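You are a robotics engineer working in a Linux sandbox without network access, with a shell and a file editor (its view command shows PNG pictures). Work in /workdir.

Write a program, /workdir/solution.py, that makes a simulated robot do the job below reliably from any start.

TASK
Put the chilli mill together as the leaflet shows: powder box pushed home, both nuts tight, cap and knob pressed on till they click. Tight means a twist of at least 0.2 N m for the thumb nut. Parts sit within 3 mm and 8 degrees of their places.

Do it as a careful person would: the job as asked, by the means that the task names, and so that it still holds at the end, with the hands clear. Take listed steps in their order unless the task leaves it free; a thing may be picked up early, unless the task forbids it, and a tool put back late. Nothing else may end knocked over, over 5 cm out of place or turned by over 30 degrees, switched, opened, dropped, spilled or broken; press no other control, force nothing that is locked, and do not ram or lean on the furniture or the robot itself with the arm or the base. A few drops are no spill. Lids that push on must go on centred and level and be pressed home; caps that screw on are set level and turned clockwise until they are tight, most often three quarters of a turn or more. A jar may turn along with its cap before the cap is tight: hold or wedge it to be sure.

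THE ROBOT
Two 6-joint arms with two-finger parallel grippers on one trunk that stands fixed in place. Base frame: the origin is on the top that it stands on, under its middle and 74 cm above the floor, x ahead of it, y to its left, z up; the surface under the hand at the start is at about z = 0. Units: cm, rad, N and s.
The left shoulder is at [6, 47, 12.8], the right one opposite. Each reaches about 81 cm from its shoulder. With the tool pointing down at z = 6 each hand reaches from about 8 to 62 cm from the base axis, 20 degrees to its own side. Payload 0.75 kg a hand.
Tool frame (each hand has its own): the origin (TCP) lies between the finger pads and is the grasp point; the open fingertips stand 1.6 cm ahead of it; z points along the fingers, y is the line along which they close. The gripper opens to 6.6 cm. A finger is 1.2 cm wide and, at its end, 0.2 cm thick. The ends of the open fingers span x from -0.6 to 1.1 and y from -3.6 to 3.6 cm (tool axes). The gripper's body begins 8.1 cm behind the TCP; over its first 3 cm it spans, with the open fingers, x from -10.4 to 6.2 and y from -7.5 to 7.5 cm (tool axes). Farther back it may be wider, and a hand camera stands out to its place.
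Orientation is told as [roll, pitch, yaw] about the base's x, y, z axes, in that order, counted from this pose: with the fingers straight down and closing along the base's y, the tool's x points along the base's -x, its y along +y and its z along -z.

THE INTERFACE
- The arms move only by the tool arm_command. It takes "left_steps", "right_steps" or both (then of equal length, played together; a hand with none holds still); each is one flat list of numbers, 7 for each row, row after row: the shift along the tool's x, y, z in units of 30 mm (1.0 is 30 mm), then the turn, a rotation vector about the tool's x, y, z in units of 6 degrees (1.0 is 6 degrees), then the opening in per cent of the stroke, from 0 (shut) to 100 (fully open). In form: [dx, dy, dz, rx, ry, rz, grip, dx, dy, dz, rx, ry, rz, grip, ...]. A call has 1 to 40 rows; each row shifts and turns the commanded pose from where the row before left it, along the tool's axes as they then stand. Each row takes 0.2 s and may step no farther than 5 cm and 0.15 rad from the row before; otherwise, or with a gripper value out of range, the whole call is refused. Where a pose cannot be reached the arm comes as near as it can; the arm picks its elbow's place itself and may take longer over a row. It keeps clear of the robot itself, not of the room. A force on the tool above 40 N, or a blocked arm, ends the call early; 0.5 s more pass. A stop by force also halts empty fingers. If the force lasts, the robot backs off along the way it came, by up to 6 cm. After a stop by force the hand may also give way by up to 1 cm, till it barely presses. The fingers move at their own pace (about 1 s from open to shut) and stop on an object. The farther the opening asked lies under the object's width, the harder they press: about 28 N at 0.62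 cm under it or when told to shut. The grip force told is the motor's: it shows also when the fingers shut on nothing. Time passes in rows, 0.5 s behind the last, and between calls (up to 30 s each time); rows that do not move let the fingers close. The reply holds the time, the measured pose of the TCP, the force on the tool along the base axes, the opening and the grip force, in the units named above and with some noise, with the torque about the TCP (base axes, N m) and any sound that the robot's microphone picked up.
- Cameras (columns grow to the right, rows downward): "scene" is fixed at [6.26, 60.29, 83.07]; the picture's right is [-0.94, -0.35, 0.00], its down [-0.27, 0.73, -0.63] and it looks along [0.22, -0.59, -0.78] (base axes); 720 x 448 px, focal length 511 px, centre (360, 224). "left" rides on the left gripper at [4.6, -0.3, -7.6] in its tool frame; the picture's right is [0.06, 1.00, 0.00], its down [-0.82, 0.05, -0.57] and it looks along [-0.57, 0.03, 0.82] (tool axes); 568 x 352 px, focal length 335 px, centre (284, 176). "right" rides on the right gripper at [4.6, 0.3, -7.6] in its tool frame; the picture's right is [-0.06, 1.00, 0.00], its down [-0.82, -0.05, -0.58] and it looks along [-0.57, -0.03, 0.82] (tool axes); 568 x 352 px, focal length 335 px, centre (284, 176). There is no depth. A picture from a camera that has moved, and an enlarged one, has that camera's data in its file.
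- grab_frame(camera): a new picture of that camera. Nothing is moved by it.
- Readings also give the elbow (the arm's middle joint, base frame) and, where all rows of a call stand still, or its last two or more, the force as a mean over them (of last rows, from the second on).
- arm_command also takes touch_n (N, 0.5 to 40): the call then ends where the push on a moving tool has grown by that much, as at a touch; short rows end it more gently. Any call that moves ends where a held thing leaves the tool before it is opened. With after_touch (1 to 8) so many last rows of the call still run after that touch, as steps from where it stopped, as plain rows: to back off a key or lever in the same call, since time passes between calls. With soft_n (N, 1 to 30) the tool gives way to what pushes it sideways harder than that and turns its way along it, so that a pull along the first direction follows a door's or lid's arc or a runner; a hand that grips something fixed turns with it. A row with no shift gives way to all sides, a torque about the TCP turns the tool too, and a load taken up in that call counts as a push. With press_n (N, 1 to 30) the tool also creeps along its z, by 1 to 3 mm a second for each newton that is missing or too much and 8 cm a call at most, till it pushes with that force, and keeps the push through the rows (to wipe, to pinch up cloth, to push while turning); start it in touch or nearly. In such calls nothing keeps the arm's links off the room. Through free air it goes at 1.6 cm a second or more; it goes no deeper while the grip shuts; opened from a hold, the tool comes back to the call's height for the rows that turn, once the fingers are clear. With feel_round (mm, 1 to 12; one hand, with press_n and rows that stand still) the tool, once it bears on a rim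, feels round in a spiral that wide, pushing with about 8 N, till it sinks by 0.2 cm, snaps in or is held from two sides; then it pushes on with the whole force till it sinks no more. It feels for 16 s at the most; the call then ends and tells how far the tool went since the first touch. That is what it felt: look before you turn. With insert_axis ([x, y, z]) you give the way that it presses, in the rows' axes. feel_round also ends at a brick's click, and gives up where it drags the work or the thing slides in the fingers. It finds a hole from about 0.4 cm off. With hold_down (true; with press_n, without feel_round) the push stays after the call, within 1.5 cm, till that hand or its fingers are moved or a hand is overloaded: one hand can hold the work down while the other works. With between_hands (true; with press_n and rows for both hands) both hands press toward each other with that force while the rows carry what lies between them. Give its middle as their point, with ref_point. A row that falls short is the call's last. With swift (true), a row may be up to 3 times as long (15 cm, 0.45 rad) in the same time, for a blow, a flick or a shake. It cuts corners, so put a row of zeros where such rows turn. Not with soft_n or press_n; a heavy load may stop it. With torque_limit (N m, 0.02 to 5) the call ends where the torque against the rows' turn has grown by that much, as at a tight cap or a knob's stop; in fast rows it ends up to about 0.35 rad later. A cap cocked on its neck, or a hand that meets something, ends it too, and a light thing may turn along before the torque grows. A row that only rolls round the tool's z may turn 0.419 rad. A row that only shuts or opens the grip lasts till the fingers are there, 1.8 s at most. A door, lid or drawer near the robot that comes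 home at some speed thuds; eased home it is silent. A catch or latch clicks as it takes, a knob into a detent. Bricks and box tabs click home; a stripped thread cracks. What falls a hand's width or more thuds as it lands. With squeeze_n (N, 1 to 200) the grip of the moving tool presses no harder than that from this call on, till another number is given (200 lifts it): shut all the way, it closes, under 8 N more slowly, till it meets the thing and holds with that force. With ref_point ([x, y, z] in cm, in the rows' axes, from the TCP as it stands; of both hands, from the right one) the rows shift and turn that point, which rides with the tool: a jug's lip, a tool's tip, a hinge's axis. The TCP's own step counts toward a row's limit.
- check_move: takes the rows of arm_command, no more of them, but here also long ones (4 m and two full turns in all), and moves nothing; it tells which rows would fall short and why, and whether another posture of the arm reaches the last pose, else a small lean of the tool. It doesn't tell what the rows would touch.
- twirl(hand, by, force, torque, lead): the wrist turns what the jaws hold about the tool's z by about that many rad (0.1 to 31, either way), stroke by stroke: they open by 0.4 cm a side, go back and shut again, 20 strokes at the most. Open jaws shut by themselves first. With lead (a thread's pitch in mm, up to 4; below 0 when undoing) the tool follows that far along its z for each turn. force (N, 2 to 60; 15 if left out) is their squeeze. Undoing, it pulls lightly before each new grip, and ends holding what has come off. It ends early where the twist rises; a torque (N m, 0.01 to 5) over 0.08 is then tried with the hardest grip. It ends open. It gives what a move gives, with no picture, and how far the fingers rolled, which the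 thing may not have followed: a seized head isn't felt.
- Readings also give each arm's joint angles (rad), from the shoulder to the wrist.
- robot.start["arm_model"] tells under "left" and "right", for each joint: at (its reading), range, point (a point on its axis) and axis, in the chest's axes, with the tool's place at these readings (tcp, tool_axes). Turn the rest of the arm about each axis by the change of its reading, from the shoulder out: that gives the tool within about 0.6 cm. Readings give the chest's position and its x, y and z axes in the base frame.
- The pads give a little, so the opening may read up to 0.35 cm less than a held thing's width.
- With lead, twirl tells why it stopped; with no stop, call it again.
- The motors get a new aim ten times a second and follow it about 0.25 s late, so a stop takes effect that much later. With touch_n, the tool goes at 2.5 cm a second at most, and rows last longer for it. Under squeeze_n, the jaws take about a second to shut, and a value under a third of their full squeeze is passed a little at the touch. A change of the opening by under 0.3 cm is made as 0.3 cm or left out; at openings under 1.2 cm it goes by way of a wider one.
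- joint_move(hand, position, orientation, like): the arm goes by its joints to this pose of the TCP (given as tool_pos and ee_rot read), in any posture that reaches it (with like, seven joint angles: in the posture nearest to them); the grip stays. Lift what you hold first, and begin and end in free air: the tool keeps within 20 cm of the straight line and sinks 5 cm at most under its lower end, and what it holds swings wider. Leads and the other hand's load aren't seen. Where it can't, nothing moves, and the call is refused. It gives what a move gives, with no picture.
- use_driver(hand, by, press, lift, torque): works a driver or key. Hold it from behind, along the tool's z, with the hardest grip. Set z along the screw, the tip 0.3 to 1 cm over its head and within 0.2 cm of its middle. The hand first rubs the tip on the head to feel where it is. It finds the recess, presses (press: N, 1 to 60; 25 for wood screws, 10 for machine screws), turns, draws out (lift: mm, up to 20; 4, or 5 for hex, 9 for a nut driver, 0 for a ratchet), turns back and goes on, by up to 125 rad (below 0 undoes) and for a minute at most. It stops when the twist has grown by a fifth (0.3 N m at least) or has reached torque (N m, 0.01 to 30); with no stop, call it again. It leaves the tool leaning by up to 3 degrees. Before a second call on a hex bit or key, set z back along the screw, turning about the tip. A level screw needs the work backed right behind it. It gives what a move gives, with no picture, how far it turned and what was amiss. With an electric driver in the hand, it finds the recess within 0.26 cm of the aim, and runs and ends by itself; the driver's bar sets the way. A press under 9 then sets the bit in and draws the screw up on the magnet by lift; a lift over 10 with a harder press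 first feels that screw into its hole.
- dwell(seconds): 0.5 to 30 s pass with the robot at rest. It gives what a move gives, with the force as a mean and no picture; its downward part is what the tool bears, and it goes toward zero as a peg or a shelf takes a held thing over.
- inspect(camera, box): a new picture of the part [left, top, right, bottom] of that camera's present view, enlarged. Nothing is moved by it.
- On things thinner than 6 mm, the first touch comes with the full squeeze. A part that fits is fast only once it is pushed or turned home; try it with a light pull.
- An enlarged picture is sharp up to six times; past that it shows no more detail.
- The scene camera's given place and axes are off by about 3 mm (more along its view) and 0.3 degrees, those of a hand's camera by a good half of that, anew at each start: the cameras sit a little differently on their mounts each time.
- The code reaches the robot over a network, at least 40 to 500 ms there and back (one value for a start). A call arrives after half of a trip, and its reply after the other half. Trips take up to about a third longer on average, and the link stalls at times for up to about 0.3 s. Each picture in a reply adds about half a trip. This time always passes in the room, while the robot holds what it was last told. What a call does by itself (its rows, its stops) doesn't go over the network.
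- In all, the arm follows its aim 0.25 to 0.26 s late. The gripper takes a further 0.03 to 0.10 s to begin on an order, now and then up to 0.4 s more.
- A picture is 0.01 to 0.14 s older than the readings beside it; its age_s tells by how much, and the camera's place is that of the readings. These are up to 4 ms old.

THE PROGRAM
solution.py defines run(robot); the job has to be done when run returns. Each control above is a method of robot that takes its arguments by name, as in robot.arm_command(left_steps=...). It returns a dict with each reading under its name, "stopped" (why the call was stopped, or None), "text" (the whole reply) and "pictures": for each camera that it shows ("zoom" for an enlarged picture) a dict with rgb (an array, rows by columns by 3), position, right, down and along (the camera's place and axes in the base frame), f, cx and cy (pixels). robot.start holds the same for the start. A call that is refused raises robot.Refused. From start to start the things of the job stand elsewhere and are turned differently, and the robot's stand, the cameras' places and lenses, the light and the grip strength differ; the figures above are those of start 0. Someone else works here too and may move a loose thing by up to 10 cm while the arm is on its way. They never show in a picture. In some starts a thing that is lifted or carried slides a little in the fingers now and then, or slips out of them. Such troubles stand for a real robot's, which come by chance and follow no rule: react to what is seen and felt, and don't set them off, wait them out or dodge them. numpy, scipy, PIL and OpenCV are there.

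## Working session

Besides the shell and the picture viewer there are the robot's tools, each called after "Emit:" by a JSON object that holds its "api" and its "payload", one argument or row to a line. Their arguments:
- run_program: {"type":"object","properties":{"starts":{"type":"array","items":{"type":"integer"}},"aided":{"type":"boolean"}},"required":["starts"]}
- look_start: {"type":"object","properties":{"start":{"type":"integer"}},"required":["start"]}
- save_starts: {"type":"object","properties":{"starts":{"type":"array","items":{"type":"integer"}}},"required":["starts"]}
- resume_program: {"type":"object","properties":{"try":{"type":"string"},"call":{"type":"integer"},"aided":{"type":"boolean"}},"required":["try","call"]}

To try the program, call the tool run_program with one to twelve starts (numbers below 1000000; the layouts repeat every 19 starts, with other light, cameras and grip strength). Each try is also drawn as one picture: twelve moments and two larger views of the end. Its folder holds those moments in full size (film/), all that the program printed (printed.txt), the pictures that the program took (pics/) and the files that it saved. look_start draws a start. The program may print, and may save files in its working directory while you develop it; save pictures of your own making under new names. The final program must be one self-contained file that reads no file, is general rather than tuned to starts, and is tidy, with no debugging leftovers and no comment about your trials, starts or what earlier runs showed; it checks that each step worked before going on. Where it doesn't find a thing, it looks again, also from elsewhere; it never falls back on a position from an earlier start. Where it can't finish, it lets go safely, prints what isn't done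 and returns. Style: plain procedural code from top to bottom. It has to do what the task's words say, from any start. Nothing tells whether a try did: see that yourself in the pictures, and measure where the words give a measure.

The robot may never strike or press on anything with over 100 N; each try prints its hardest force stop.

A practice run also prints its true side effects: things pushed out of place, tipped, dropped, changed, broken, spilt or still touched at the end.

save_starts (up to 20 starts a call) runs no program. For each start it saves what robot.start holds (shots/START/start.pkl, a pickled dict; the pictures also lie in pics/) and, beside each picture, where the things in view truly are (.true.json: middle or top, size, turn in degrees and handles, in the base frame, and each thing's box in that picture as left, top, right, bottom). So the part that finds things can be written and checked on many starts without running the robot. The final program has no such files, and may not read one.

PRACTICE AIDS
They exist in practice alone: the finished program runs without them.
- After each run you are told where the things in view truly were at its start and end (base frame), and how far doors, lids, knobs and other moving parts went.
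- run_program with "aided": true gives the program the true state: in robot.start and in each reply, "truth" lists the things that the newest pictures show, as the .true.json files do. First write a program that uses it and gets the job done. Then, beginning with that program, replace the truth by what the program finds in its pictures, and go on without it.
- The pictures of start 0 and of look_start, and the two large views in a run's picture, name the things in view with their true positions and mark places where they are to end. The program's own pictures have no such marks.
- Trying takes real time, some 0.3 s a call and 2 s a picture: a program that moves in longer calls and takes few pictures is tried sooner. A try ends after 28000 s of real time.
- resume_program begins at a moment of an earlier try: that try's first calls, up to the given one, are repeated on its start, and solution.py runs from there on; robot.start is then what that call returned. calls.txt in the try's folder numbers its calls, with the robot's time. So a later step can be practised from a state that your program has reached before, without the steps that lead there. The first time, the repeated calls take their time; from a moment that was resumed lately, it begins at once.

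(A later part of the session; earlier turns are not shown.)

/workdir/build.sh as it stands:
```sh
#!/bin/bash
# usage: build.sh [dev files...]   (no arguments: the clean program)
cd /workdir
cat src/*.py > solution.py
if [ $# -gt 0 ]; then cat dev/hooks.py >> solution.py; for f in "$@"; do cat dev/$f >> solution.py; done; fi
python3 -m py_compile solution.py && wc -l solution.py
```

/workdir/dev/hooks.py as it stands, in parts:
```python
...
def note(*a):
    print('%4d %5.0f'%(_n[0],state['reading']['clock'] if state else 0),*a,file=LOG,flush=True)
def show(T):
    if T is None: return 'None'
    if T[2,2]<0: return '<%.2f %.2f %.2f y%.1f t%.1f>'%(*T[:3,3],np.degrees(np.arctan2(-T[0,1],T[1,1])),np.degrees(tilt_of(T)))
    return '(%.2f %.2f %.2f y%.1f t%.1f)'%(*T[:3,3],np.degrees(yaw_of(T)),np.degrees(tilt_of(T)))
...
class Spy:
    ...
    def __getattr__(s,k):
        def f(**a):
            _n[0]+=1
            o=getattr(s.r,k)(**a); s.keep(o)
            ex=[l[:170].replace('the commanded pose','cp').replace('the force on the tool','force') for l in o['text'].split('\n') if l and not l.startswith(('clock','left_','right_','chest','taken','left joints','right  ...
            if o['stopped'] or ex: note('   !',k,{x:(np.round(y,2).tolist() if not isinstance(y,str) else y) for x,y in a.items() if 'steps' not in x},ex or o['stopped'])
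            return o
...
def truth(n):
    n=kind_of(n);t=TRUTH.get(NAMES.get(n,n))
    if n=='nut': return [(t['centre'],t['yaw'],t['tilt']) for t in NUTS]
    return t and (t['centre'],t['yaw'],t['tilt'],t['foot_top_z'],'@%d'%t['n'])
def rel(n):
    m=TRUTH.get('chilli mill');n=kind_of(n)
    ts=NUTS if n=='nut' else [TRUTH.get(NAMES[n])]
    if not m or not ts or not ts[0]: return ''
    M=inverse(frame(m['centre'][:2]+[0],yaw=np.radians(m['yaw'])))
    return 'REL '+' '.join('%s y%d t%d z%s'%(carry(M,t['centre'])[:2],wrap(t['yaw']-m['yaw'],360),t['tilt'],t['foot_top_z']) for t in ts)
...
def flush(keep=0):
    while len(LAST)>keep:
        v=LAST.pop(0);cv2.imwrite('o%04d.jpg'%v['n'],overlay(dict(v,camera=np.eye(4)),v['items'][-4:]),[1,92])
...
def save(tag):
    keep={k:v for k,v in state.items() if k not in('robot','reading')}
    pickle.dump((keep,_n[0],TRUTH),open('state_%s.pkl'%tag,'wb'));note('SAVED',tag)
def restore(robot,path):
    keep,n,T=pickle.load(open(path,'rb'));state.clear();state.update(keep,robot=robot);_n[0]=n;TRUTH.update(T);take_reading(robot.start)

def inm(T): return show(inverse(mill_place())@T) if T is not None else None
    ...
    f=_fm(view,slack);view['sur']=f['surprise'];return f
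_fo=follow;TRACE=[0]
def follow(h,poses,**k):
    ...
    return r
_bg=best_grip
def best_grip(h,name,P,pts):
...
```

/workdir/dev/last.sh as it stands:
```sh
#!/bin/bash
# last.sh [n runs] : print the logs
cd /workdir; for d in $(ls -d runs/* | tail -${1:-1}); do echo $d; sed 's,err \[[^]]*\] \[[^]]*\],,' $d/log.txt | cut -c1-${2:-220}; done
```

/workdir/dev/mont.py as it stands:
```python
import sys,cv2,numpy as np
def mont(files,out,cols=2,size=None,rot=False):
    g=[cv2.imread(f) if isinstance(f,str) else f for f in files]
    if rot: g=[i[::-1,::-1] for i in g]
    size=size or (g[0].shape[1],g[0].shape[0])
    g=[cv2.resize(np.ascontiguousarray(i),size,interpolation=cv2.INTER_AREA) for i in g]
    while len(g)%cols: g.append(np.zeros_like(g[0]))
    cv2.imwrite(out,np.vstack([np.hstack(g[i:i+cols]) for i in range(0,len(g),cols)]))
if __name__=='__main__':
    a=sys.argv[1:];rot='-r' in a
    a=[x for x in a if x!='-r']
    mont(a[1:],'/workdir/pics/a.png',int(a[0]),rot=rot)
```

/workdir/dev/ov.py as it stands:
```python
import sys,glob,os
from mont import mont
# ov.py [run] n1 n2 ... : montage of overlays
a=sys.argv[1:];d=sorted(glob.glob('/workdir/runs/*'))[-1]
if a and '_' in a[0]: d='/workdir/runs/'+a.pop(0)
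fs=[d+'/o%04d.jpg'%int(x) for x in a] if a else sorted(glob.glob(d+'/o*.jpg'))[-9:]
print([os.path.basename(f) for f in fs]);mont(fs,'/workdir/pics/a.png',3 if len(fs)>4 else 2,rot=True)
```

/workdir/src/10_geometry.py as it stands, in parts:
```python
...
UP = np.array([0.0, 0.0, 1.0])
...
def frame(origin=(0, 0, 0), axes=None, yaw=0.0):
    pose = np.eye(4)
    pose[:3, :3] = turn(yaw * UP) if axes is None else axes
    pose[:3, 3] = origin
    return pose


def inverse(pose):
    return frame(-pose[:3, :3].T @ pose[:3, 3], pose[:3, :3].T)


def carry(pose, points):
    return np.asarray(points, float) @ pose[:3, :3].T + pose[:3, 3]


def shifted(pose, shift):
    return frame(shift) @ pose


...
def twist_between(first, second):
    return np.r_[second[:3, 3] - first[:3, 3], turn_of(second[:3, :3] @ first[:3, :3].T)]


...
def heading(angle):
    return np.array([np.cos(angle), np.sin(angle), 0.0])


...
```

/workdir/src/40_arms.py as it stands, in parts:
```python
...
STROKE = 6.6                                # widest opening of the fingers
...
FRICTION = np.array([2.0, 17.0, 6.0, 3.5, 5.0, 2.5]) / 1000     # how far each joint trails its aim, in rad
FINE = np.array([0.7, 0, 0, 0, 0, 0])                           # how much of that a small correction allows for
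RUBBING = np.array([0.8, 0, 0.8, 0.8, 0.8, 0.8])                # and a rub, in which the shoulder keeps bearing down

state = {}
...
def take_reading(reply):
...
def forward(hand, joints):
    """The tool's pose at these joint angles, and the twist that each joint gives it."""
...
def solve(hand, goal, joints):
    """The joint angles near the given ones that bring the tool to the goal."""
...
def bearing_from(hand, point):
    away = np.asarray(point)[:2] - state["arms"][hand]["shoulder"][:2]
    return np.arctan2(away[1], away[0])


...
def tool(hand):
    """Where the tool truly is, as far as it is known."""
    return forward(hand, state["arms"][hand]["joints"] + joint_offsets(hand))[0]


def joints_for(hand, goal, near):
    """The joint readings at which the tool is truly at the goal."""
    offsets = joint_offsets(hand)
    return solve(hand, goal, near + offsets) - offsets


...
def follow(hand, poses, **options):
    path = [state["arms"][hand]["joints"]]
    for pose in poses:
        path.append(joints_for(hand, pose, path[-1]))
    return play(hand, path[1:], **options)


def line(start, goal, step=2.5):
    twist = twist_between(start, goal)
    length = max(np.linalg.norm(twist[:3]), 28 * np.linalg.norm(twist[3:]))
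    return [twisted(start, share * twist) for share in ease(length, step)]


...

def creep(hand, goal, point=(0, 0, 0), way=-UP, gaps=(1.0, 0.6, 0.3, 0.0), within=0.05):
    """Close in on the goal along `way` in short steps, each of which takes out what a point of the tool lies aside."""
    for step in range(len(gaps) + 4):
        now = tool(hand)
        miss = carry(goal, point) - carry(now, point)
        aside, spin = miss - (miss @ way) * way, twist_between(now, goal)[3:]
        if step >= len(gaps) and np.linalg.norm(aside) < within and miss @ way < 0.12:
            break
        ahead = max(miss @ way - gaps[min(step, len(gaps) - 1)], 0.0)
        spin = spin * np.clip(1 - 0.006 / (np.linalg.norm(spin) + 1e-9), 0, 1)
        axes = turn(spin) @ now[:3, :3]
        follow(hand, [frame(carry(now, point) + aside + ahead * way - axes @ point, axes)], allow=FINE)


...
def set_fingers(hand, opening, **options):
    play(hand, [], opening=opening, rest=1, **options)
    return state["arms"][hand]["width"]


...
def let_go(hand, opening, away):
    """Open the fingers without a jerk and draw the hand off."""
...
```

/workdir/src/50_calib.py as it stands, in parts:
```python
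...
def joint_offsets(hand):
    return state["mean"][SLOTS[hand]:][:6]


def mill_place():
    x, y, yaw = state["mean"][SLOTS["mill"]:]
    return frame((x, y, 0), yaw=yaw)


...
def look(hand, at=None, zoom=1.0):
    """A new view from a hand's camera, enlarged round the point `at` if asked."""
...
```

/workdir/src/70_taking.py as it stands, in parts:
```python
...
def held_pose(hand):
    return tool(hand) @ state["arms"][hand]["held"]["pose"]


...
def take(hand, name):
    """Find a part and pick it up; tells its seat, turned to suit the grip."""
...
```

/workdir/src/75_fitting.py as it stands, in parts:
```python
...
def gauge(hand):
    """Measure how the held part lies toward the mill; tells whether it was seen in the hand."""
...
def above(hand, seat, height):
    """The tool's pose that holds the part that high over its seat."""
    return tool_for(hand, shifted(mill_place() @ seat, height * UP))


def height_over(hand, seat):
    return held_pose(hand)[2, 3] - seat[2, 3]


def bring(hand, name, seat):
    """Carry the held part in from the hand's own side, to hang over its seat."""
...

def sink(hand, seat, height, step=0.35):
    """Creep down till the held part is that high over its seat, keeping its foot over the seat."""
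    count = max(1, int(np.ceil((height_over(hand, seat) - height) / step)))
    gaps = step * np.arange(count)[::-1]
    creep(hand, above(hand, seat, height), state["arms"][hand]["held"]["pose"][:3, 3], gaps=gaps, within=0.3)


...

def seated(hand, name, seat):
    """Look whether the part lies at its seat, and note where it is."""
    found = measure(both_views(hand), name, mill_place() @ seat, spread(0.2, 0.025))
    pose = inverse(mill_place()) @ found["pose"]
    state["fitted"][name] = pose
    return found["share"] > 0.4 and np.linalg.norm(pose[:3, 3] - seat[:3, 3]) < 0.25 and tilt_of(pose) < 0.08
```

```bash
cd /workdir; python3 - <<'EOF'
p='src/40_arms.py';s=open(p).read()
s=s.replace('''RUBBING = np.array([0.8, 0, 0.8, 0.8, 0.8, 0.8])                # and a rub, in which the shoulder keeps bearing down''',
'''RUBBING = np.array([0.8, 0, 0, 0.8, 0.8, 0.8])                  # and a rub, in which the arm keeps bearing down''')
s=s.replace('''def creep(''','''def nudge(hand, poses, point, allow=FINE, give=0.015, **options):
    """Small, exact moves. The shoulder sticks when it turns back, so the tool tilts about `point` instead, up to `give`."""
    arm = state["arms"][hand]
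    path = np.array([joints_for(hand, pose, arm["joints"]) for pose in poses])
    moves = path[:, 1] - arm["joints"][1]
    if np.any(np.sign(moves) * arm["lag"][1] < FRICTION[1] / 2):
        pose, motion = forward(hand, arm["joints"] + joint_offsets(hand))
        axis = heading(bearing_from(hand, pose[:3, 3]) + np.pi / 2)
        tilting = np.linalg.solve(motion, np.r_[np.cross(pose[:3, :3] @ point, axis), axis])
        if np.abs(moves).max() < give * abs(tilting[1]):
            path -= np.outer(moves, tilting / tilting[1])
        else:
            allow = 1.0
    return play(hand, path, allow=allow, **options)


def creep(''')
s=s.replace('''        follow(hand, [frame(carry(now, point) + aside + ahead * way - axes @ point, axes)], allow=FINE)''','''        nudge(hand, [frame(carry(now, point) + aside + ahead * way - axes @ point, axes)], point)''')
open(p,'w').write(s)
p='src/75_fitting.py';s=open(p).read()
i=s.index('def sink');j=s.index('def seated')
s=s[:i]+'''def foot(hand):
    return state["arms"][hand]["held"]["pose"][:3, 3]


def sink(hand, seat, height, step=0.35):
    """Creep down till the held part is that high over its seat, keeping its foot over the seat."""
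    count = max(1, int(np.ceil((height_over(hand, seat) - height) / step)))
    creep(hand, above(hand, seat, height), foot(hand), gaps=step * np.arange(count)[::-1], within=0.3)


def enter(hand, seat, mouth, wide=0.25, swing=0.0):
    """Lower the held part into a fit that begins `mouth` over its seat.

    On the rim it is rubbed round lightly, in circles of up to `wide`, and turned to and fro by up to `swing`."""
    sink(hand, seat, mouth + 0.15)
    nudge(hand, [above(hand, seat, mouth - depth) for depth in (0.1, 0.35)], foot(hand), give=0.03, rest=1)
    for share in (0.28, 0.52, 0.76, 1.0, 1.0):
        height = height_over(hand, seat)
        if height < mouth - 0.2:
            return True
        ring = [shifted(seat, share * wide * heading(1.25 * angle)) @ frame(yaw=share * swing * np.sin(angle))
                for angle in np.linspace(0, 2 * np.pi, 16)]
        nudge(hand, [above(hand, place, height - 0.12) for place in ring], foot(hand), RUBBING, 0.06, rest=1)
    return height_over(hand, seat) < mouth - 0.2


def lower(hand, seat, height):
    """Go straight down from where the fit has taken the part, till it is that high over its seat."""
    goal = shifted(tool(hand), (height - height_over(hand, seat)) * UP)
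    nudge(hand, line(tool(hand), goal, 0.4), foot(hand))
    nudge(hand, [goal], foot(hand), give=0.03, rest=1)


'''+s[j:]
open(p,'w').write(s)
p='dev/hooks.py';s=open(p).read()
i=s.index('_fo=follow');j=s.index('_bg=best_grip')
s=s[:i]+'''_pl=play;TRACE=[0]
def play(h,path,*a,**k):
    q0=state['arms'][h]['joints'];r=_pl(h,path,*a,**k)
    if TRACE[0] and len(path):
        A=state['arms'][h];M=mill_place()[:3,:3];t=twist_between(forward(h,path[-1]+joint_offsets(h))[0],tool(h))
        note('      .',inm(held_pose(h) if A['held'] else tool(h)),'e',t[:3]@M,'A' if np.all(k.get('allow',1)==1) else 'f','dq',((path[-1]-q0)*1000).round().astype(int)[1:5],'miss',((A['joints']-path[-1])*1000).round().astype(int)[1:5],'lag',(A['lag']*1000).round().astype(int)[1:3],r[h+'_force'][2])
    return r
'''+s[j:]
open(p,'w').write(s)
EOF
cat > dev/t1.py <<'EOF'
def run(robot):
    robot=Spy(robot);restore(robot,'/workdir/runs/030_start29/state_bar0.pkl')
    try:
        h='right';name='bar';seat=state['seat'];gauge(h);TRACE[0]=1
        sink(h,seat,6.3);gauge(h)
        enter(h,seat,5.75);enter(h,seat,4.35,.15);gauge(h);enter(h,seat,2.75,.15);gauge(h);save('a')
        enter(h,seat,1.85,.06,.06);gauge(h)
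        lower(h,seat,-.05);gauge(h)
        let_go(h,4.0,7*UP);note('SEATED',seated(h,name,seat));save(name)
    except Exception: note(traceback.format_exc())
    flush()
EOF
./build.sh t1.py
```

```text
1590 solution.py
```

Emit:
{"api": "resume_program", "payload": {
  "try": "030_start29",
  "call": 292,
  "aided": true
}}

```text
start 29: the program ran to its end; ended at 423 s after 43 calls; force stops 0; side effects: none; picture: runs/032_start29/film.png
truly, at the start (base frame, cm): chilli mill middle [31.2, 9.6, 7.9], turned -27.0 degrees; powder box middle [24.2, 30.3, 2.4], turned -93.0 degrees; burr spindle middle [38.2, 26.9, 7.5], turned -93.0 degrees; ring burr middle [24.1, 42.3, 1.5], turned -93.0 degrees; brass hopper middle [36.5, 40.0, 2.8], turned -93.0 degrees; red bridge bar middle [40.0, -16.0, 1.6], turned -90.0 degrees; white spacer middle [24.0, -24.0, 1.4], turned -90.0 degrees; black crank middle [40.4, -34.4, 1.8], turned 171.0 degrees; thumb nut middle [24.0, -11.0, 1.1], turned -90.0 degrees; thumb nut middle [24.0, -17.5, 1.1], turned -90.0 degrees; domed cap middle [24.0, -30.0, 1.4], turned -90.0 degrees; wooden crank knob middle [33.5, -29.0, 2.2], turned -90.0 degrees; crank tray middle [31.5, -21.0, 0.7], turned -90.0 degrees; leaflet middle [58.6, 8.0, 13.3], turned -91.0 degrees; burr tray middle [30.8, 37.4, 1.2], turned -93.0 degrees
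truly, at the end (base frame, cm): chilli mill middle [18.5, 2.8, 7.9], turned 167.0 degrees; powder box middle [19.0, 4.8, 3.5], turned 167.0 degrees; burr spindle middle [18.5, 2.7, 12.8], turned -104.0 degrees; ring burr middle [18.5, 2.7, 8.8], turned 121.0 degrees; brass hopper middle [18.4, 2.7, 10.9], turned 120.0 degrees; red bridge bar middle [18.5, 2.7, 14.2], turned 166.0 degrees; white spacer middle [24.0, -24.0, 1.4], turned -90.0 degrees; black crank middle [40.4, -34.4, 1.8], turned 171.0 degrees; thumb nut middle [24.0, -11.0, 1.1], turned -90.0 degrees; thumb nut middle [24.0, -17.5, 1.1], turned -90.0 degrees; domed cap middle [24.0, -30.0, 1.4], turned -90.0 degrees; wooden crank knob middle [33.5, -29.0, 2.2], turned -90.0 degrees; burr tray middle [30.8, 37.4, 1.2], turned -93.0 degrees; crank tray middle [31.5, -21.0, 0.7], turned -90.0 degrees; leaflet middle [58.6, 8.0, 13.3], turned -91.0 degrees
```

```bash
cd /workdir; dev/last.sh 1 220
```

```text
runs/032_start29
 294   364   gauge bar (-0.36 -0.18 20.59 y-179.1 t0.7) -> 0.62/130 (-0.38 -0.20 20.59 y-179.1 t0.8) 0.79/166 (-0.33 -0.17 20.65 y-178.9 t3.9) REL [-0.39 -0.09] y0 t3 z[20.4, 21.3] l0.62/229 r0.72/55
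 295   366       . (-0.00 -0.18 20.15 y-179.6 t0.7) e [-0.01 -0.19 -0.35] A dq [ -93  169   12 -137] miss [ 14 -12   4   4] lag [-17   6] 3.4
 296   367       . (0.07 0.00 20.11 y179.9 t0.3) e [ 0.07  0.   -0.04] f dq [-18  31  -2 -20] miss [-3  6  3 -5] lag [-14   6] 3.2
 298   367   gauge bar (0.07 0.00 20.11 y179.9 t0.3) -> 0.83/174 (0.10 0.01 20.09 y179.7 t0.5) 0.85/178 (0.10 0.02 20.09 y179.7 t0.6) REL [-0.02  0.1 ] y-1 t1 z[19.9, 20.8] l0.66/242 r0.70/57
 299   369       . (0.07 0.03 19.72 y179.7 t0.4) e [ 0.07  0.03 -0.03] f dq [ -4  19  -4 -16] miss [-1  2  1  0] lag [-14   4] 3.1
 300   370       . (0.05 -0.05 19.41 y180.0 t0.3) e [ 0.04 -0.05  0.16] f dq [ -6  26  -5 -24] miss [  7 -17   4  13] lag [-17   6] 2.6
 301   374       . (-0.13 0.17 19.61 y180.0 t0.5) e [-0.12  0.1   0.31] f dq [-10  21  -4 -13] miss [-10   6  -6  -3] lag [-7 -1] 3.7
 302   378       . (0.12 0.25 19.37 y180.0 t0.2) e [ 0.12  0.11 -0.12] f dq [ 0  4  6 -5] miss [-2  7  1  0] lag [-5 -6] -3.3
 302   378   enter 5.75 True in 4 calls (0.12 0.25 19.37 y180.0 t0.2) [-0.5, 1.4, -3.3] 2.38
 303   379       . (-0.03 -0.02 19.07 y179.8 t0.9) e [-0.03 -0.02  0.02] f dq [  0  11   0 -21] miss [-1  2 -1 -3] lag [-3 -6] 2.8
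 304   380       . (-0.09 -0.01 18.56 y-179.8 t0.7) e [-0.09 -0.02 -0.14] f dq [ 0 12 -1 -9] miss [ 1  3  1 -3] lag [-4 -6] 2.7
 305   381       . (-0.08 -0.00 18.22 y-179.8 t0.5) e [-0.08 -0.   -0.13] f dq [ 0  7 -1 -5] miss [ 1  3  1 -3] lag [-5 -6] 1.9
 306   382       . (-0.07 -0.01 18.05 y-179.7 t0.6) e [-0.07 -0.01  0.2 ] f dq [  0  12  -2 -11] miss [-2 -3  2  1] lag [-2 -3] 3.0
 307   386       . (0.08 0.02 18.14 y-180.0 t0.6) e [ 0.09 -0.02  0.21] f dq [ 0  4 -2 -1] miss [-1 -6 -4  4] lag [-2  2] 1.4
 308   390       . (-0.03 0.24 17.99 y-180.0 t0.1) e [-0.03  0.16 -0.03] f dq [ 0  4  4 -1] miss [-3  5  2  3] lag [ 1 -2] -3.3
 308   390   enter 4.35 True in 6 calls (-0.03 0.24 17.99 y-180.0 t0.1) [-0.6, 2.1, -3.3] 2.38
 310   390   gauge bar (-0.03 0.24 17.99 y-180.0 t0.1) -> 0.83/170 (-0.08 0.18 18.00 y179.9 t0.6) 0.86/176 (-0.12 0.18 17.99 y179.7 t1.2) REL [-0.07  0.29] y-1 t1 z[17.8, 18.6] l0.62/211 r0.77/75
 311   392       . (-0.07 0.10 18.08 y180.0 t0.9) e [-0.07  0.1   0.27] f dq [  0   7  -3 -15] miss [-3 -3  3  7] lag [5 1] 1.4
 312   393       . (-0.03 -0.01 17.42 y-179.9 t0.9) e [-0.03 -0.01 -0.03] f dq [  0  21  -5 -23] miss [1 0 0 0] lag [4 1] 1.4
 313   394       . (0.06 -0.06 17.18 y-180.0 t1.0) e [ 0.06 -0.06  0.08] f dq [ 0 11 -2 -9] miss [ 0 -2  2 -1] lag [4 4] 1.6
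 314   395       . (0.06 -0.00 16.50 y180.0 t0.8) e [ 0.05 -0.   -0.24] f dq [  0  14  -2 -10] miss [-1  9  2 -9] lag [ 5 -5] 1.1
 315   396       . (0.01 -0.05 16.49 y180.0 t0.9) e [ 0.01 -0.04  0.24] f dq [ 0  8 -3 -8] miss [ 0 -8 -1  6] lag [4 3] 0.7
 316   400       . (0.11 0.19 16.12 y-179.9 t0.3) e [ 0.11  0.15 -0.25] f dq [0 4 1 1] miss [-1 10  0 -2] lag [ 5 -6] -0.3
 316   400   enter 2.75 True in 6 calls (0.11 0.19 16.12 y-179.9 t0.3) [2.6, 9.9, -0.3] 2.38
 318   400   gauge bar (0.11 0.19 16.12 y-179.9 t0.3) -> 0.83/168 (0.06 0.19 16.09 y-179.9 t0.9) 0.85/170 (0.08 0.18 16.09 y-179.6 t2.2) REL [0.13 0.34] y-1 t1 z[15.9, 16.7] l0.63/198 r0.60/87
 318   400 SAVED a
 319   402       . (0.05 0.30 16.26 y179.9 t0.7) e [0.05 0.3  0.41] A dq [ 17 -20   0  12] miss [-19  18   1  -6] lag [17 -6] -1.3
 320   403       . (0.00 -0.02 16.14 y179.9 t0.4) e [-0.   -0.02  0.29] f dq [ 19 -18   0   6] miss [ 0 -9  2  8] lag [17  3] -5.7
 321   404       . (0.00 -0.07 16.11 y179.9 t0.4) e [ 0.   -0.07  0.26] f dq [ 0  9 -1 -7] miss [  2 -12   1   8] lag [15  6] 0.7
 322   404       . (-0.01 -0.09 15.73 y179.9 t0.5) e [-0.01 -0.08 -0.12] f dq [ 0  8 -1 -5] miss [ -1   6   1 -10] lag [16  0] 1.1
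 323   406       . (-0.04 -0.01 15.53 y179.9 t0.1) e [-0.03 -0.01  0.18] f dq [ 4  6 -2 -1] miss [ 1 -7 -2  6] lag [15  6] 1.0
 324   410       . (-0.12 -0.05 15.27 y179.9 t0.4) e [-0.12 -0.07 -0.14] f dq [ 0  4  2 -2] miss [ 5 -4 -6  2] lag [10  6] -0.2
 324   410   enter 1.85 True in 6 calls (-0.12 -0.05 15.27 y179.9 t0.4) [-0.2, -1.5, -0.2] 2.38
 326   410   gauge bar (-0.12 -0.05 15.27 y179.9 t0.4) -> 0.86/173 (-0.10 0.01 15.17 y179.8 t0.3) 0.88/177 (-0.10 -0.00 15.18 y179.8 t0.7) REL [-0.02  0.1 ] y-1 t1 z[15.0, 15.9] l0.66/179 r0.71/109
 327   413       . (-0.08 0.06 13.91 y-179.8 t0.3) e [0.03 0.05 0.11] f dq [  0  46   0 -46] miss [-1 -2 -1  4] lag [11  6] 11.4
 328   414       . (-0.08 0.06 13.91 y-179.8 t0.3) e [0.03 0.05 0.11] f dq [ 1  2  1 -4] miss [-1 -2 -1  4] lag [12  6] 5.6
 328   414   lowered (-0.08 0.06 13.91 y-179.8 t0.3) [0.4, -0.1, 5.6] 2.38
 330   414   gauge bar (-0.08 0.06 13.91 y-179.8 t0.3) -> 0.85/151 (-0.07 0.06 13.87 y-179.9 t0.1) 0.86/152 (-0.08 0.06 13.87 y-179.9 t0.7) REL [-0.02  0.1 ] y0 t0 z[13.8, 14.5] l0.64/153 r0.64/121
 333   420       . <-0.05 0.12 20.94 y178.9 t1.4> e [-0.08 -0.05 -0.96] A dq [  38 -300    0  262] miss [12 11  1 -4] lag [17 -6] -4.2
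 335   420   meas bar (0.00 0.00 13.85 y180.0 t0.0) -> 0.79/186 (-0.05 0.00 13.87 y179.7 t1.1) REL [-0.02  0.1 ] y-1 t0 z[13.8, 14.5] l0.50/181 r0.54/150
 335   420 SEATED True
 335   420 SAVED bar
```

```bash
cd /workdir; python3 - <<'EOF'
p='src/75_fitting.py';s=open(p).read()
i=s.index('    nudge(hand, [above(hand, seat, mouth - depth)');j=s.index('def lower')
s=s[:i]+'''    nudge(hand, [above(hand, seat, mouth - depth) for depth in (0.1, 0.4)], foot(hand), give=0.03, rest=1)
    for share in (0.0, 0.3, 0.55, 0.8, 1.0):
        height = height_over(hand, seat)
        if height < mouth - 0.22:
            return True
        ring = [shifted(seat, share * wide * heading(angle)) @ frame(yaw=share * swing * np.sin(angle))
                for angle in np.linspace(0, 2 * np.pi, 14 if share else 0)]
        poses = [above(hand, place, height - (0.1 if share else 0.25)) for place in ring + [seat]]
        nudge(hand, poses, foot(hand), RUBBING if share else FINE, 0.06, rest=1)
    return height_over(hand, seat) < mouth - 0.22


'''+s[j:]
open(p,'w').write(s)
EOF
cat > dev/t1.py <<'EOF'
def run(robot):
    robot=Spy(robot);restore(robot,'/workdir/runs/032_start29/state_bar.pkl')
    try:
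        h='right';name='first nut'
        seat=take(h,name);bring(h,name,seat);state['seat']=seat;gauge(h);TRACE[0]=1
        sink(h,seat,1.7);gauge(h);note(show(inverse(state['arms'][h]['held']['pose'])));save('a')
        enter(h,seat,1.15);gauge(h);save('b')
        lower(h,seat,height_over(h,seat)-.4);gauge(h);save('c')
    except Exception: note(traceback.format_exc())
    flush()
EOF
./build.sh t1.py
```

```text
1590 solution.py
```

Emit:
{"api": "resume_program", "payload": {
  "try": "032_start29",
  "call": 335,
  "aided": true
}}

```text
start 29: the program ran to its end; ended at 459 s after 37 calls; force stops 0; side effects: ml nut1 is still touched; picture: runs/033_start29/film.png
truly, at the start (base frame, cm): chilli mill middle [31.2, 9.6, 7.9], turned -27.0 degrees; powder box middle [24.2, 30.3, 2.4], turned -93.0 degrees; burr spindle middle [38.2, 26.9, 7.5], turned -93.0 degrees; ring burr middle [24.1, 42.3, 1.5], turned -93.0 degrees; brass hopper middle [36.5, 40.0, 2.8], turned -93.0 degrees; red bridge bar middle [40.0, -16.0, 1.6], turned -90.0 degrees; white spacer middle [24.0, -24.0, 1.4], turned -90.0 degrees; black crank middle [40.4, -34.4, 1.8], turned 171.0 degrees; thumb nut middle [24.0, -11.0, 1.1], turned -90.0 degrees; thumb nut middle [24.0, -17.5, 1.1], turned -90.0 degrees; domed cap middle [24.0, -30.0, 1.4], turned -90.0 degrees; wooden crank knob middle [33.5, -29.0, 2.2], turned -90.0 degrees; crank tray middle [31.5, -21.0, 0.7], turned -90.0 degrees; leaflet middle [58.6, 8.0, 13.3], turned -91.0 degrees; burr tray middle [30.8, 37.4, 1.2], turned -93.0 degrees
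truly, at the end (base frame, cm): chilli mill middle [18.5, 2.7, 7.9], turned 166.0 degrees; powder box middle [19.0, 4.8, 3.5], turned 166.0 degrees; burr spindle middle [18.5, 2.7, 12.8], turned -104.0 degrees; ring burr middle [18.5, 2.7, 8.8], turned 121.0 degrees; brass hopper middle [18.4, 2.7, 10.9], turned 120.0 degrees; red bridge bar middle [18.5, 2.7, 14.2], turned 166.0 degrees; white spacer middle [24.0, -24.0, 1.4], turned -90.0 degrees; thumb nut middle [24.0, -11.0, 1.1], turned -90.0 degrees; thumb nut middle [23.9, 1.4, 15.8], turned -148.0 degrees; domed cap middle [24.0, -30.0, 1.4], turned -90.0 degrees; wooden crank knob middle [33.5, -29.0, 2.2], turned -90.0 degrees; crank tray middle [31.5, -21.0, 0.7], turned -90.0 degrees; burr tray middle [30.8, 37.4, 1.2], turned -93.0 degrees; leaflet middle [58.6, 8.0, 13.3], turned -91.0 degrees
```

```bash
cd /workdir; dev/last.sh 1 220; cd dev; python3 ov.py
```

```text
runs/033_start29
 337   425   grip first nut (24.09 -17.48 0.35 y0.0 t0.0) [([24.0, -11.0, 1.1], -90.0, 0), ([24.0, -17.5, 1.1], -90.0, 0)] <24.09 -17.48 2.25 y45.0 t0.0> <-5.60 0.00 16.45 y180.0 t0.0> crowd 0.4
 339   430     seen nut (24.07 -17.25 0.17 y-0.0 t0.0) 2.48 
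 341   431     seen nut (24.06 -17.23 0.23 y0.0 t0.0) 2.42 
 353   442   grasp first nut True 2.44
 358   447   gauge first nut (-5.61 -0.12 17.28 y135.0 t0.1) -> 0.74/36 (-5.67 -0.21 17.38 y135.0 t0.2) 0.81/39 (-5.62 -0.19 17.46 y135.0 t1.3) REL [-8.46 12.21] y103 t0 z[0.4, 1.8] [-5.63 -0.07] y45 t1 z[17.3, 18.8] l0.
 359   450       . (-5.51 -0.09 17.36 y135.0 t0.5) e [ 0.09 -0.08  0.05] f dq [0 3 0 8] miss [ 3 -7  5  2] lag [14  1] -1.1
 360   451       . (-5.50 -0.03 16.84 y135.1 t0.9) e [ 0.1  -0.02 -0.12] f dq [ 0 14  0 -7] miss [ 0  5  0 -4] lag [14 -4] -0.4
 361   451       . (-5.55 -0.02 16.81 y135.0 t0.9) e [ 0.05 -0.01  0.2 ] f dq [ 0  8  0 -6] miss [ 0 -6  0  4] lag [15  3] 2.7
 362   452       . (-5.61 0.03 16.01 y135.0 t1.4) e [-0.01  0.04 -0.25] f dq [  0  19   0 -14] miss [ 0  8  0 -5] lag [15 -6] -0.9
 364   452   gauge first nut (-5.61 0.03 16.01 y135.0 t1.4) -> 0.81/39 (-5.61 0.05 15.98 y134.9 t1.6) 0.91/44 (-5.63 0.06 15.98 y134.9 t2.6) REL [-8.46 12.21] y103 t0 z[0.4, 1.8] [-5.58  0.15] y45 t2 z[15.9, 17.4] l0.67/
 364   452 <0.05 -0.05 1.79 y45.0 t2.0>
 364   452 SAVED a
 365   454       . (-5.60 -0.10 15.47 y134.8 t0.7) e [ 0.01 -0.11 -0.38] A dq [-32  61  28 -57] miss [10 -4 -2  1] lag [-17   6] 2.9
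 366   456       . (-5.58 -0.01 15.37 y135.1 t0.1) e [ 0.02 -0.01  0.07] f dq [-18  36   6 -29] miss [ 0 -1  2  1] lag [-17   6] 3.2
 366   456   enter 1.15 True in 2 calls (-5.58 -0.01 15.37 y135.1 t0.1) [5.3, 15.6, 3.2] 2.44
 368   456   gauge first nut (-5.58 -0.01 15.37 y135.1 t0.1) -> 0.89/43 (-5.60 -0.01 15.36 y135.1 t0.1) 0.85/42 (-5.62 -0.01 15.34 y135.1 t1.2) REL [-8.46 12.21] y103 t0 z[0.4, 1.8] [-5.55  0.05] y45 t1 z[15.3, 16.8] l0.
 368   456 SAVED b
 369   458       . (-5.63 -0.01 15.14 y135.1 t0.3) e [-0.03  0.    0.18] f dq [ -2  16   0 -15] miss [-4  0  1 -1] lag [-13   6] 3.6
 370   459       . (-5.63 -0.02 15.14 y135.0 t0.6) e [-0.03 -0.    0.18] f dq [ 0  6 -1 -5] miss [-5  3  0 -4] lag [-8  3] 4.6
 370   459   lowered (-5.63 -0.02 15.14 y135.0 t0.6) [6.5, 16.0, 4.6] 2.44
 372   459   gauge first nut (-5.63 -0.02 15.14 y135.0 t0.6) -> 0.77/39 (-5.66 -0.04 15.11 y135.0 t0.6) 0.87/43 (-5.68 -0.03 15.11 y135.0 t2.0) REL [-8.65 11.96] y104 t0 z[0.4, 1.8] [-5.55 -0.04] y46 t0 z[15.1, 16.5] l0.
 372   459 SAVED c
['o0356.jpg', 'o0357.jpg', 'o0358.jpg', 'o0363.jpg', 'o0364.jpg', 'o0367.jpg', 'o0368.jpg', 'o0371.jpg', 'o0372.jpg']
```

View /workdir/pics/a.png

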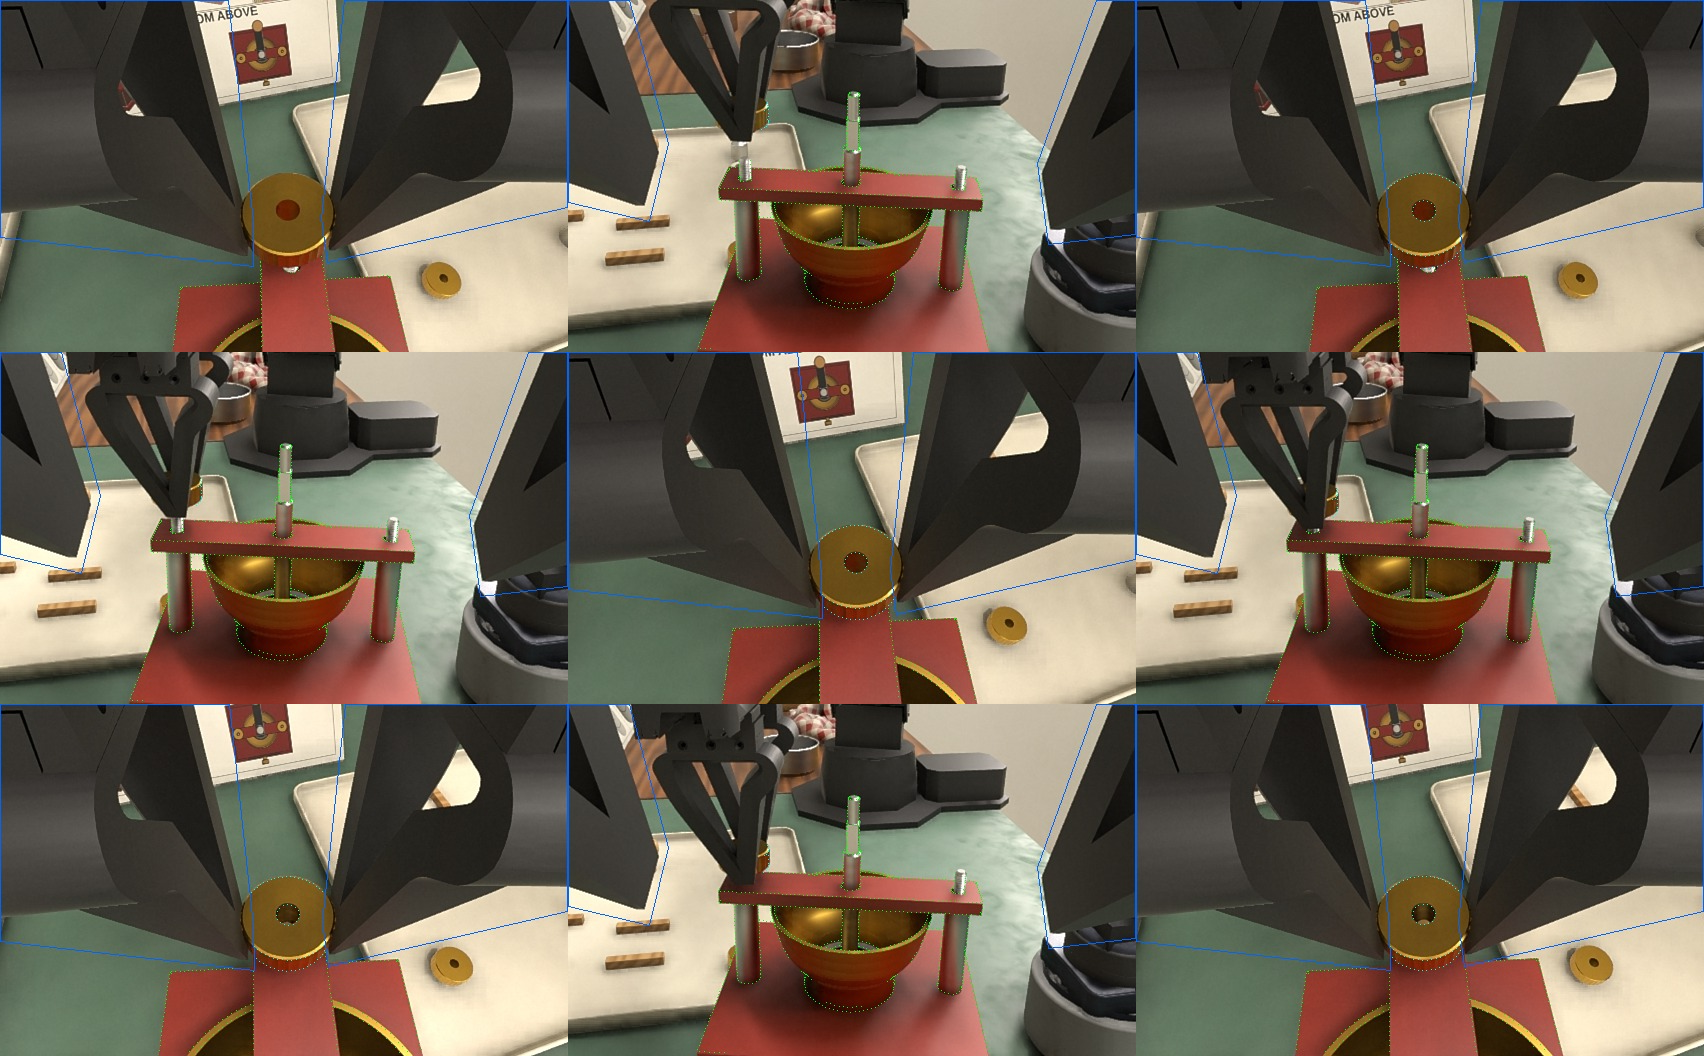

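```bash
cd /workdir; cat > dev/t1.py <<'EOF'
def run(robot):
    robot=Spy(robot);restore(robot,'/workdir/runs/033_start29/state_c.pkl')
    try:
        h='right';name='first nut';seat=state['seat'];A=state['arms'][h];held=A['held']
        for by in (6.28,31,31):
            note(A['joints'])
            r=take_reading(robot.twirl(hand=h,by=by,force=15,torque=.3,lead=1.0));A['lag']=np.zeros(6);A['held']=None
            note(inm(tool(h)),A['width'],A['joints'],r[h+'_moment']);note(seated(h,name,seat));state['fitted'].pop(name)
            if 'twist' in r['text'] and r['stopped']: break
    except Exception: note(traceback.format_exc())
    flush()
EOF
sed -i 's/ex=\[l\[:170\]/ex=[l[:400]/' dev/hooks.py; ./build.sh t1.py
```

```text
1591 solution.py
```

Emit:
{"api": "resume_program", "payload": {
  "try": "033_start29",
  "call": 372,
  "aided": true
}}

```text
start 29: the program ran to its end; ended at 605 s after 9 calls; force stops 0; side effects: ml nut1 is still touched; picture: runs/034_start29/film.png
truly, at the start (base frame, cm): chilli mill middle [31.2, 9.6, 7.9], turned -27.0 degrees; powder box middle [24.2, 30.3, 2.4], turned -93.0 degrees; burr spindle middle [38.2, 26.9, 7.5], turned -93.0 degrees; ring burr middle [24.1, 42.3, 1.5], turned -93.0 degrees; brass hopper middle [36.5, 40.0, 2.8], turned -93.0 degrees; red bridge bar middle [40.0, -16.0, 1.6], turned -90.0 degrees; white spacer middle [24.0, -24.0, 1.4], turned -90.0 degrees; black crank middle [40.4, -34.4, 1.8], turned 171.0 degrees; thumb nut middle [24.0, -11.0, 1.1], turned -90.0 degrees; thumb nut middle [24.0, -17.5, 1.1], turned -90.0 degrees; domed cap middle [24.0, -30.0, 1.4], turned -90.0 degrees; wooden crank knob middle [33.5, -29.0, 2.2], turned -90.0 degrees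; crank tray middle [31.5, -21.0, 0.7], turned -90.0 degrees; leaflet middle [58.6, 8.0, 13.3], turned -91.0 degrees; burr tray middle [30.8, 37.4, 1.2], turned -93.0 degrees
truly, at the end (base frame, cm): chilli mill middle [18.9, 2.8, 7.9], turned 168.0 degrees; powder box middle [19.3, 4.9, 3.5], turned 169.0 degrees; burr spindle middle [18.8, 2.9, 12.8], turned -101.0 degrees; ring burr middle [18.9, 2.8, 8.8], turned 124.0 degrees; brass hopper middle [18.8, 2.8, 10.9], turned 123.0 degrees; red bridge bar middle [18.8, 2.9, 14.2], turned 169.0 degrees; white spacer middle [24.0, -24.0, 1.4], turned -90.0 degrees; thumb nut middle [24.0, -11.0, 1.1], turned -90.0 degrees; thumb nut middle [24.3, 1.7, 15.8], turned 117.0 degrees; domed cap middle [24.0, -30.0, 1.4], turned -90.0 degrees; wooden crank knob middle [33.5, -29.0, 2.2], turned -90.0 degrees; crank tray middle [31.5, -21.0, 0.7], turned -90.0 degrees; burr tray middle [30.8, 37.4, 1.2], turned -93.0 degrees; leaflet middle [58.6, 8.0, 13.3], turned -91.0 degrees
```

```bash
cd /workdir; dev/last.sh 1 620; cd dev; python3 ov.py
```

```text
runs/034_start29
 372   459 [1.21 0.58 0.92 0.01 1.61 1.48]
 373   459    ! twirl {'hand': 'right', 'by': 6.28, 'force': 15, 'torque': 0.3, 'lead': 1.0} ['fingers rolled: 1.745', 'strokes: 4', 'stopped: the arm has no room for the strokes']
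 373   540 <-5.78 0.06 16.24 y99.3 t2.8> 2.38 [1.2  0.59 0.94 0.02 1.6  2.88] [0.1, -0.12, -0.02]
 374   540   mill l 0.66 294 s4.7 [ 0.3   0.08 -0.  ] (18.72 3.01 -0.00 y168.3 t0.0) ([18.8, 3.0, 7.9], 169.0)
 375   540   meas first nut (-5.60 0.00 14.55 y135.0 t0.0) -> 0.79/54 (-5.66 0.07 15.07 y135.0 t0.4) REL [-7.78 12.75] y101 t0 z[0.4, 1.8] [-5.61  0.03] y-50 t0 z[15.1, 16.5] l0.66/295 r0.53/128
 375   540 False
 375   540 [1.2  0.6  0.92 0.02 1.6  2.88]
 376   540    ! twirl {'hand': 'right', 'by': 31, 'force': 15, 'torque': 0.3, 'lead': 1.0} ['fingers rolled: 0.052', 'strokes: 3', 'stopped: the arm has no room for the strokes']
 376   576 <-5.61 0.66 16.31 y96.2 t3.1> 2.41 [1.2  0.58 0.95 0.03 1.6  2.89] [0.19, -0.11, 0.05]
 378   576   meas first nut (-5.60 0.00 14.55 y135.0 t0.0) -> 0.67/47 (-5.62 0.10 15.09 y135.0 t0.4) REL [-7.86 12.44] y102 t0 z[0.4, 1.8] [-5.51 -0.05] y-50 t0 z[15.1, 16.5] l0.59/263 r0.45/108
 378   576 False
 378   576 [1.2  0.59 0.93 0.03 1.6  2.9 ]
 379   576    ! twirl {'hand': 'right', 'by': 31, 'force': 15, 'torque': 0.3, 'lead': 1.0} ['fingers rolled: 0.052', 'strokes: 3', 'stopped: the arm has no room for the strokes']
 379   604 <-5.67 0.83 16.71 y95.5 t3.6> 2.52 [1.19 0.58 0.94 0.04 1.61 2.9 ] [0.14, -0.23, 0.05]
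 381   604   meas first nut (-5.60 0.00 14.55 y135.0 t0.0) -> 0.79/63 (-5.59 0.10 15.09 y135.0 t0.5) REL [-7.86 12.44] y102 t0 z[0.4, 1.8] [-5.51 -0.05] y-51 t0 z[15.1, 16.5] l0.60/267 r0.48/117
 381   604 False
['o0374.jpg', 'o0375.jpg', 'o0377.jpg', 'o0378.jpg', 'o0380.jpg', 'o0381.jpg']
```

```bash
cd /workdir; cat > dev/t1.py <<'EOF'
def roll(hand, angle, step=.4, opening=None, **options):
    arm=state['arms'][hand];arm["opening"] = arm["opening"] if opening is None else opening
    n=int(abs(angle)/step)+1
    rows=[0,0,0,0,0,float(np.degrees(angle)/n/6),float(100*arm['opening']/STROKE)]*n
    return take_reading(state['robot'].arm_command(**{hand+'_steps':rows},**options))
def run(robot):
    robot=Spy(robot);restore(robot,'/workdir/runs/033_start29/state_c.pkl')
    try:
        h='right';name='first nut';seat=state['seat'];A=state['arms'][h];held=A['held']
        note(robot.check_move(right_steps=[0,0,0,0,0,-3.9,0]*10)['text'][:300])
        def rep(t,r): note(t,inm(tool(h)),A['width'],'J6 %.2f'%A['joints'][5],r[h+'_moment'],r[h+'_force'],r[h+'_finger_force'])
        for i in range(9):
            rep('fw',roll(h,2.7-A['joints'][5],torque_limit=.15))
            stop=state['reading']['stopped']
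            set_fingers(h,3.4);A['held']=None
            look('left');note(rel('nut'),truth('mill'))
            if stop: break
            rep('bk',roll(h,-2.7-A['joints'][5]))
            set_fingers(h,0,squeeze_n=12)
        save('d')
    except Exception: note(traceback.format_exc())
    flush()
EOF
./build.sh t1.py
```

```text
1602 solution.py
```

Emit:
{"api": "resume_program", "payload": {
  "try": "033_start29",
  "call": 372,
  "aided": true
}}

```text
start 29: the program ran to its end; ended at 525 s after 39 calls; force stops 0; side effects: none; picture: runs/035_start29/film.png
truly, at the start (base frame, cm): chilli mill middle [31.2, 9.6, 7.9], turned -27.0 degrees; powder box middle [24.2, 30.3, 2.4], turned -93.0 degrees; burr spindle middle [38.2, 26.9, 7.5], turned -93.0 degrees; ring burr middle [24.1, 42.3, 1.5], turned -93.0 degrees; brass hopper middle [36.5, 40.0, 2.8], turned -93.0 degrees; red bridge bar middle [40.0, -16.0, 1.6], turned -90.0 degrees; white spacer middle [24.0, -24.0, 1.4], turned -90.0 degrees; black crank middle [40.4, -34.4, 1.8], turned 171.0 degrees; thumb nut middle [24.0, -11.0, 1.1], turned -90.0 degrees; thumb nut middle [24.0, -17.5, 1.1], turned -90.0 degrees; domed cap middle [24.0, -30.0, 1.4], turned -90.0 degrees; wooden crank knob middle [33.5, -29.0, 2.2], turned -90.0 degrees; crank tray middle [31.5, -21.0, 0.7], turned -90.0 degrees; leaflet middle [58.6, 8.0, 13.3], turned -91.0 degrees; burr tray middle [30.8, 37.4, 1.2], turned -93.0 degrees
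truly, at the end (base frame, cm): chilli mill middle [18.5, 2.7, 7.9], turned 166.0 degrees; powder box middle [19.1, 4.7, 3.5], turned 166.0 degrees; burr spindle middle [18.5, 2.6, 12.8], turned -105.0 degrees; ring burr middle [18.5, 2.6, 8.8], turned 121.0 degrees; brass hopper middle [18.5, 2.6, 10.9], turned 119.0 degrees; red bridge bar middle [18.6, 2.6, 14.2], turned 166.0 degrees; white spacer middle [24.0, -24.0, 1.4], turned -90.0 degrees; thumb nut middle [24.0, -11.0, 1.1], turned -90.0 degrees; thumb nut middle [24.0, 1.3, 15.3], turned 93.0 degrees; domed cap middle [24.0, -30.0, 1.4], turned -90.0 degrees; wooden crank knob middle [33.5, -29.0, 2.2], turned -90.0 degrees; crank tray middle [31.5, -21.0, 0.7], turned -90.0 degrees; burr tray middle [30.8, 37.4, 1.2], turned -93.0 degrees; leaflet middle [58.6, 8.0, 13.3], turned -91.0 degrees
```

```bash
cd /workdir; dev/last.sh 1 420
```

```text
runs/035_start29
 373   459    ! check_move {} ['every row is in reach']
 373   459 every row is in reach
 374   461 fw <-5.56 0.19 16.88 y111.2 t2.2> 2.44 J6 2.68 [-0.06, -0.14, 0.05] [0.9, 4.8, -3.4] 21.5
 376   462 REL [-8.65 11.96] y104 t0 z[0.4, 1.8] [-5.55 -0.04] y-23 t0 z[15.1, 16.5] ([18.5, 2.7, 7.9], 166.0, 0, [0.0, 15.7], '@376')
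 377   466 bk <-5.55 0.15 16.91 y59.5 t2.3> 3.44 J6 -2.70 [0.11, -0.06, 0.01] [0.5, 3.8, -1.5] 0.0
 379   470 fw <-5.63 0.35 17.03 y111.2 t2.1> 2.49 J6 2.68 [0.15, -0.28, 0.04] [-1.8, -3.9, -0.6] 10.5
 381   471 REL [-8.65 11.96] y104 t0 z[0.4, 1.8] [-5.68  0.03] y36 t0 z[15.0, 16.4] ([18.5, 2.7, 7.9], 166.0, 0, [0.0, 15.7], '@381')
 382   475 bk <-5.55 0.20 17.25 y58.9 t2.4> 3.39 J6 -2.69 [-0.15, 0.11, 0.01] [1.6, 4.1, 0.8] 0.1
 384   480 fw <-5.50 0.04 17.21 y111.1 t2.6> 2.46 J6 2.69 [-0.07, 0.02, 0.07] [2.0, 7.2, 0.0] 10.4
 386   481 REL [-8.65 11.96] y104 t0 z[0.4, 1.8] [-5.68  0.03] y96 t0 z[14.9, 16.3] ([18.5, 2.7, 7.9], 166.0, 0, [0.0, 15.7], '@386')
 387   484 bk <-5.44 0.24 17.26 y59.2 t2.5> 3.36 J6 -2.69 [0.17, -0.16, 0.02] [-2.8, -4.7, -3.5] 0.0
 389   489 fw <-5.55 0.21 17.30 y111.4 t2.6> 2.46 J6 2.68 [-0.06, -0.04, 0.05] [1.5, 5.6, 0.4] 10.1
 391   490 REL [-8.65 11.96] y104 t0 z[0.4, 1.8] [-5.68  0.03] y156 t0 z[14.8, 16.2] ([18.5, 2.7, 7.9], 166.0, 0, [0.0, 15.7], '@391')
 392   493 bk <-5.56 0.25 17.31 y58.8 t2.5> 3.36 J6 -2.68 [0.02, 0.02, -0.01] [1.0, 1.7, -0.2] 0.1
 394   498 fw <-5.58 0.26 17.40 y110.7 t2.4> 2.46 J6 2.69 [0.03, -0.14, 0.07] [-1.8, -3.0, -1.6] 10.7
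 396   499 REL [-8.65 11.96] y104 t0 z[0.4, 1.8] [-5.68  0.03] y-144 t0 z[14.7, 16.1] ([18.5, 2.7, 7.9], 166.0, 0, [0.0, 15.7], '@396')
 397   502 bk <-5.58 0.26 17.32 y58.9 t2.4> 3.47 J6 -2.69 [0.05, -0.04, 0.0] [1.3, 2.1, -0.3] 0.0
 399   507 fw <-5.60 0.34 17.43 y111.2 t2.5> 2.49 J6 2.68 [0.19, -0.19, -0.01] [-1.5, -5.2, 0.0] 10.9
 401   508 REL [-8.65 11.96] y104 t0 z[0.4, 1.8] [-5.68  0.03] y-83 t0 z[14.7, 16.1] ([18.5, 2.7, 7.9], 166.0, 0, [0.0, 15.7], '@401')
 402   512 bk <-5.59 0.20 17.52 y58.8 t2.6> 3.39 J6 -2.69 [0.19, -0.04, 0.02] [-1.2, -3.7, -1.7] 0.1
 404   516 fw <-5.57 0.24 17.56 y110.9 t2.5> 2.46 J6 2.69 [0.2, -0.16, 0.04] [-2.0, -6.4, -1.1] 10.7
 406   517 REL [-8.65 11.96] y104 t0 z[0.4, 1.8] [-5.68  0.03] y-23 t0 z[14.6, 16.0] ([18.5, 2.7, 7.9], 166.0, 0, [0.0, 15.7], '@406')
 407   520 bk <-5.52 0.17 17.77 y58.8 t2.9> 3.47 J6 -2.68 [-0.2, 0.06, 0.03] [3.0, 6.9, 3.1] 0.1
 409   522    ! arm_command {'torque_limit': 0.15} ['stopped in row 6 (right hand): the held thing left the tool; cp is now the measured one']
 409   524 fw <-5.61 0.26 17.85 y-58.1 t2.8> 0.06 J6 -0.64 [-0.14, -0.02, -0.03] [2.2, 3.4, 1.7] 0.0
 411   525 REL [-8.65 11.96] y104 t0 z[0.4, 1.8] [-5.68  0.03] y-73 t0 z[14.6, 16.0] ([18.5, 2.7, 7.9], 166.0, 0, [0.0, 15.7], '@411')
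 411   525 SAVED d
```

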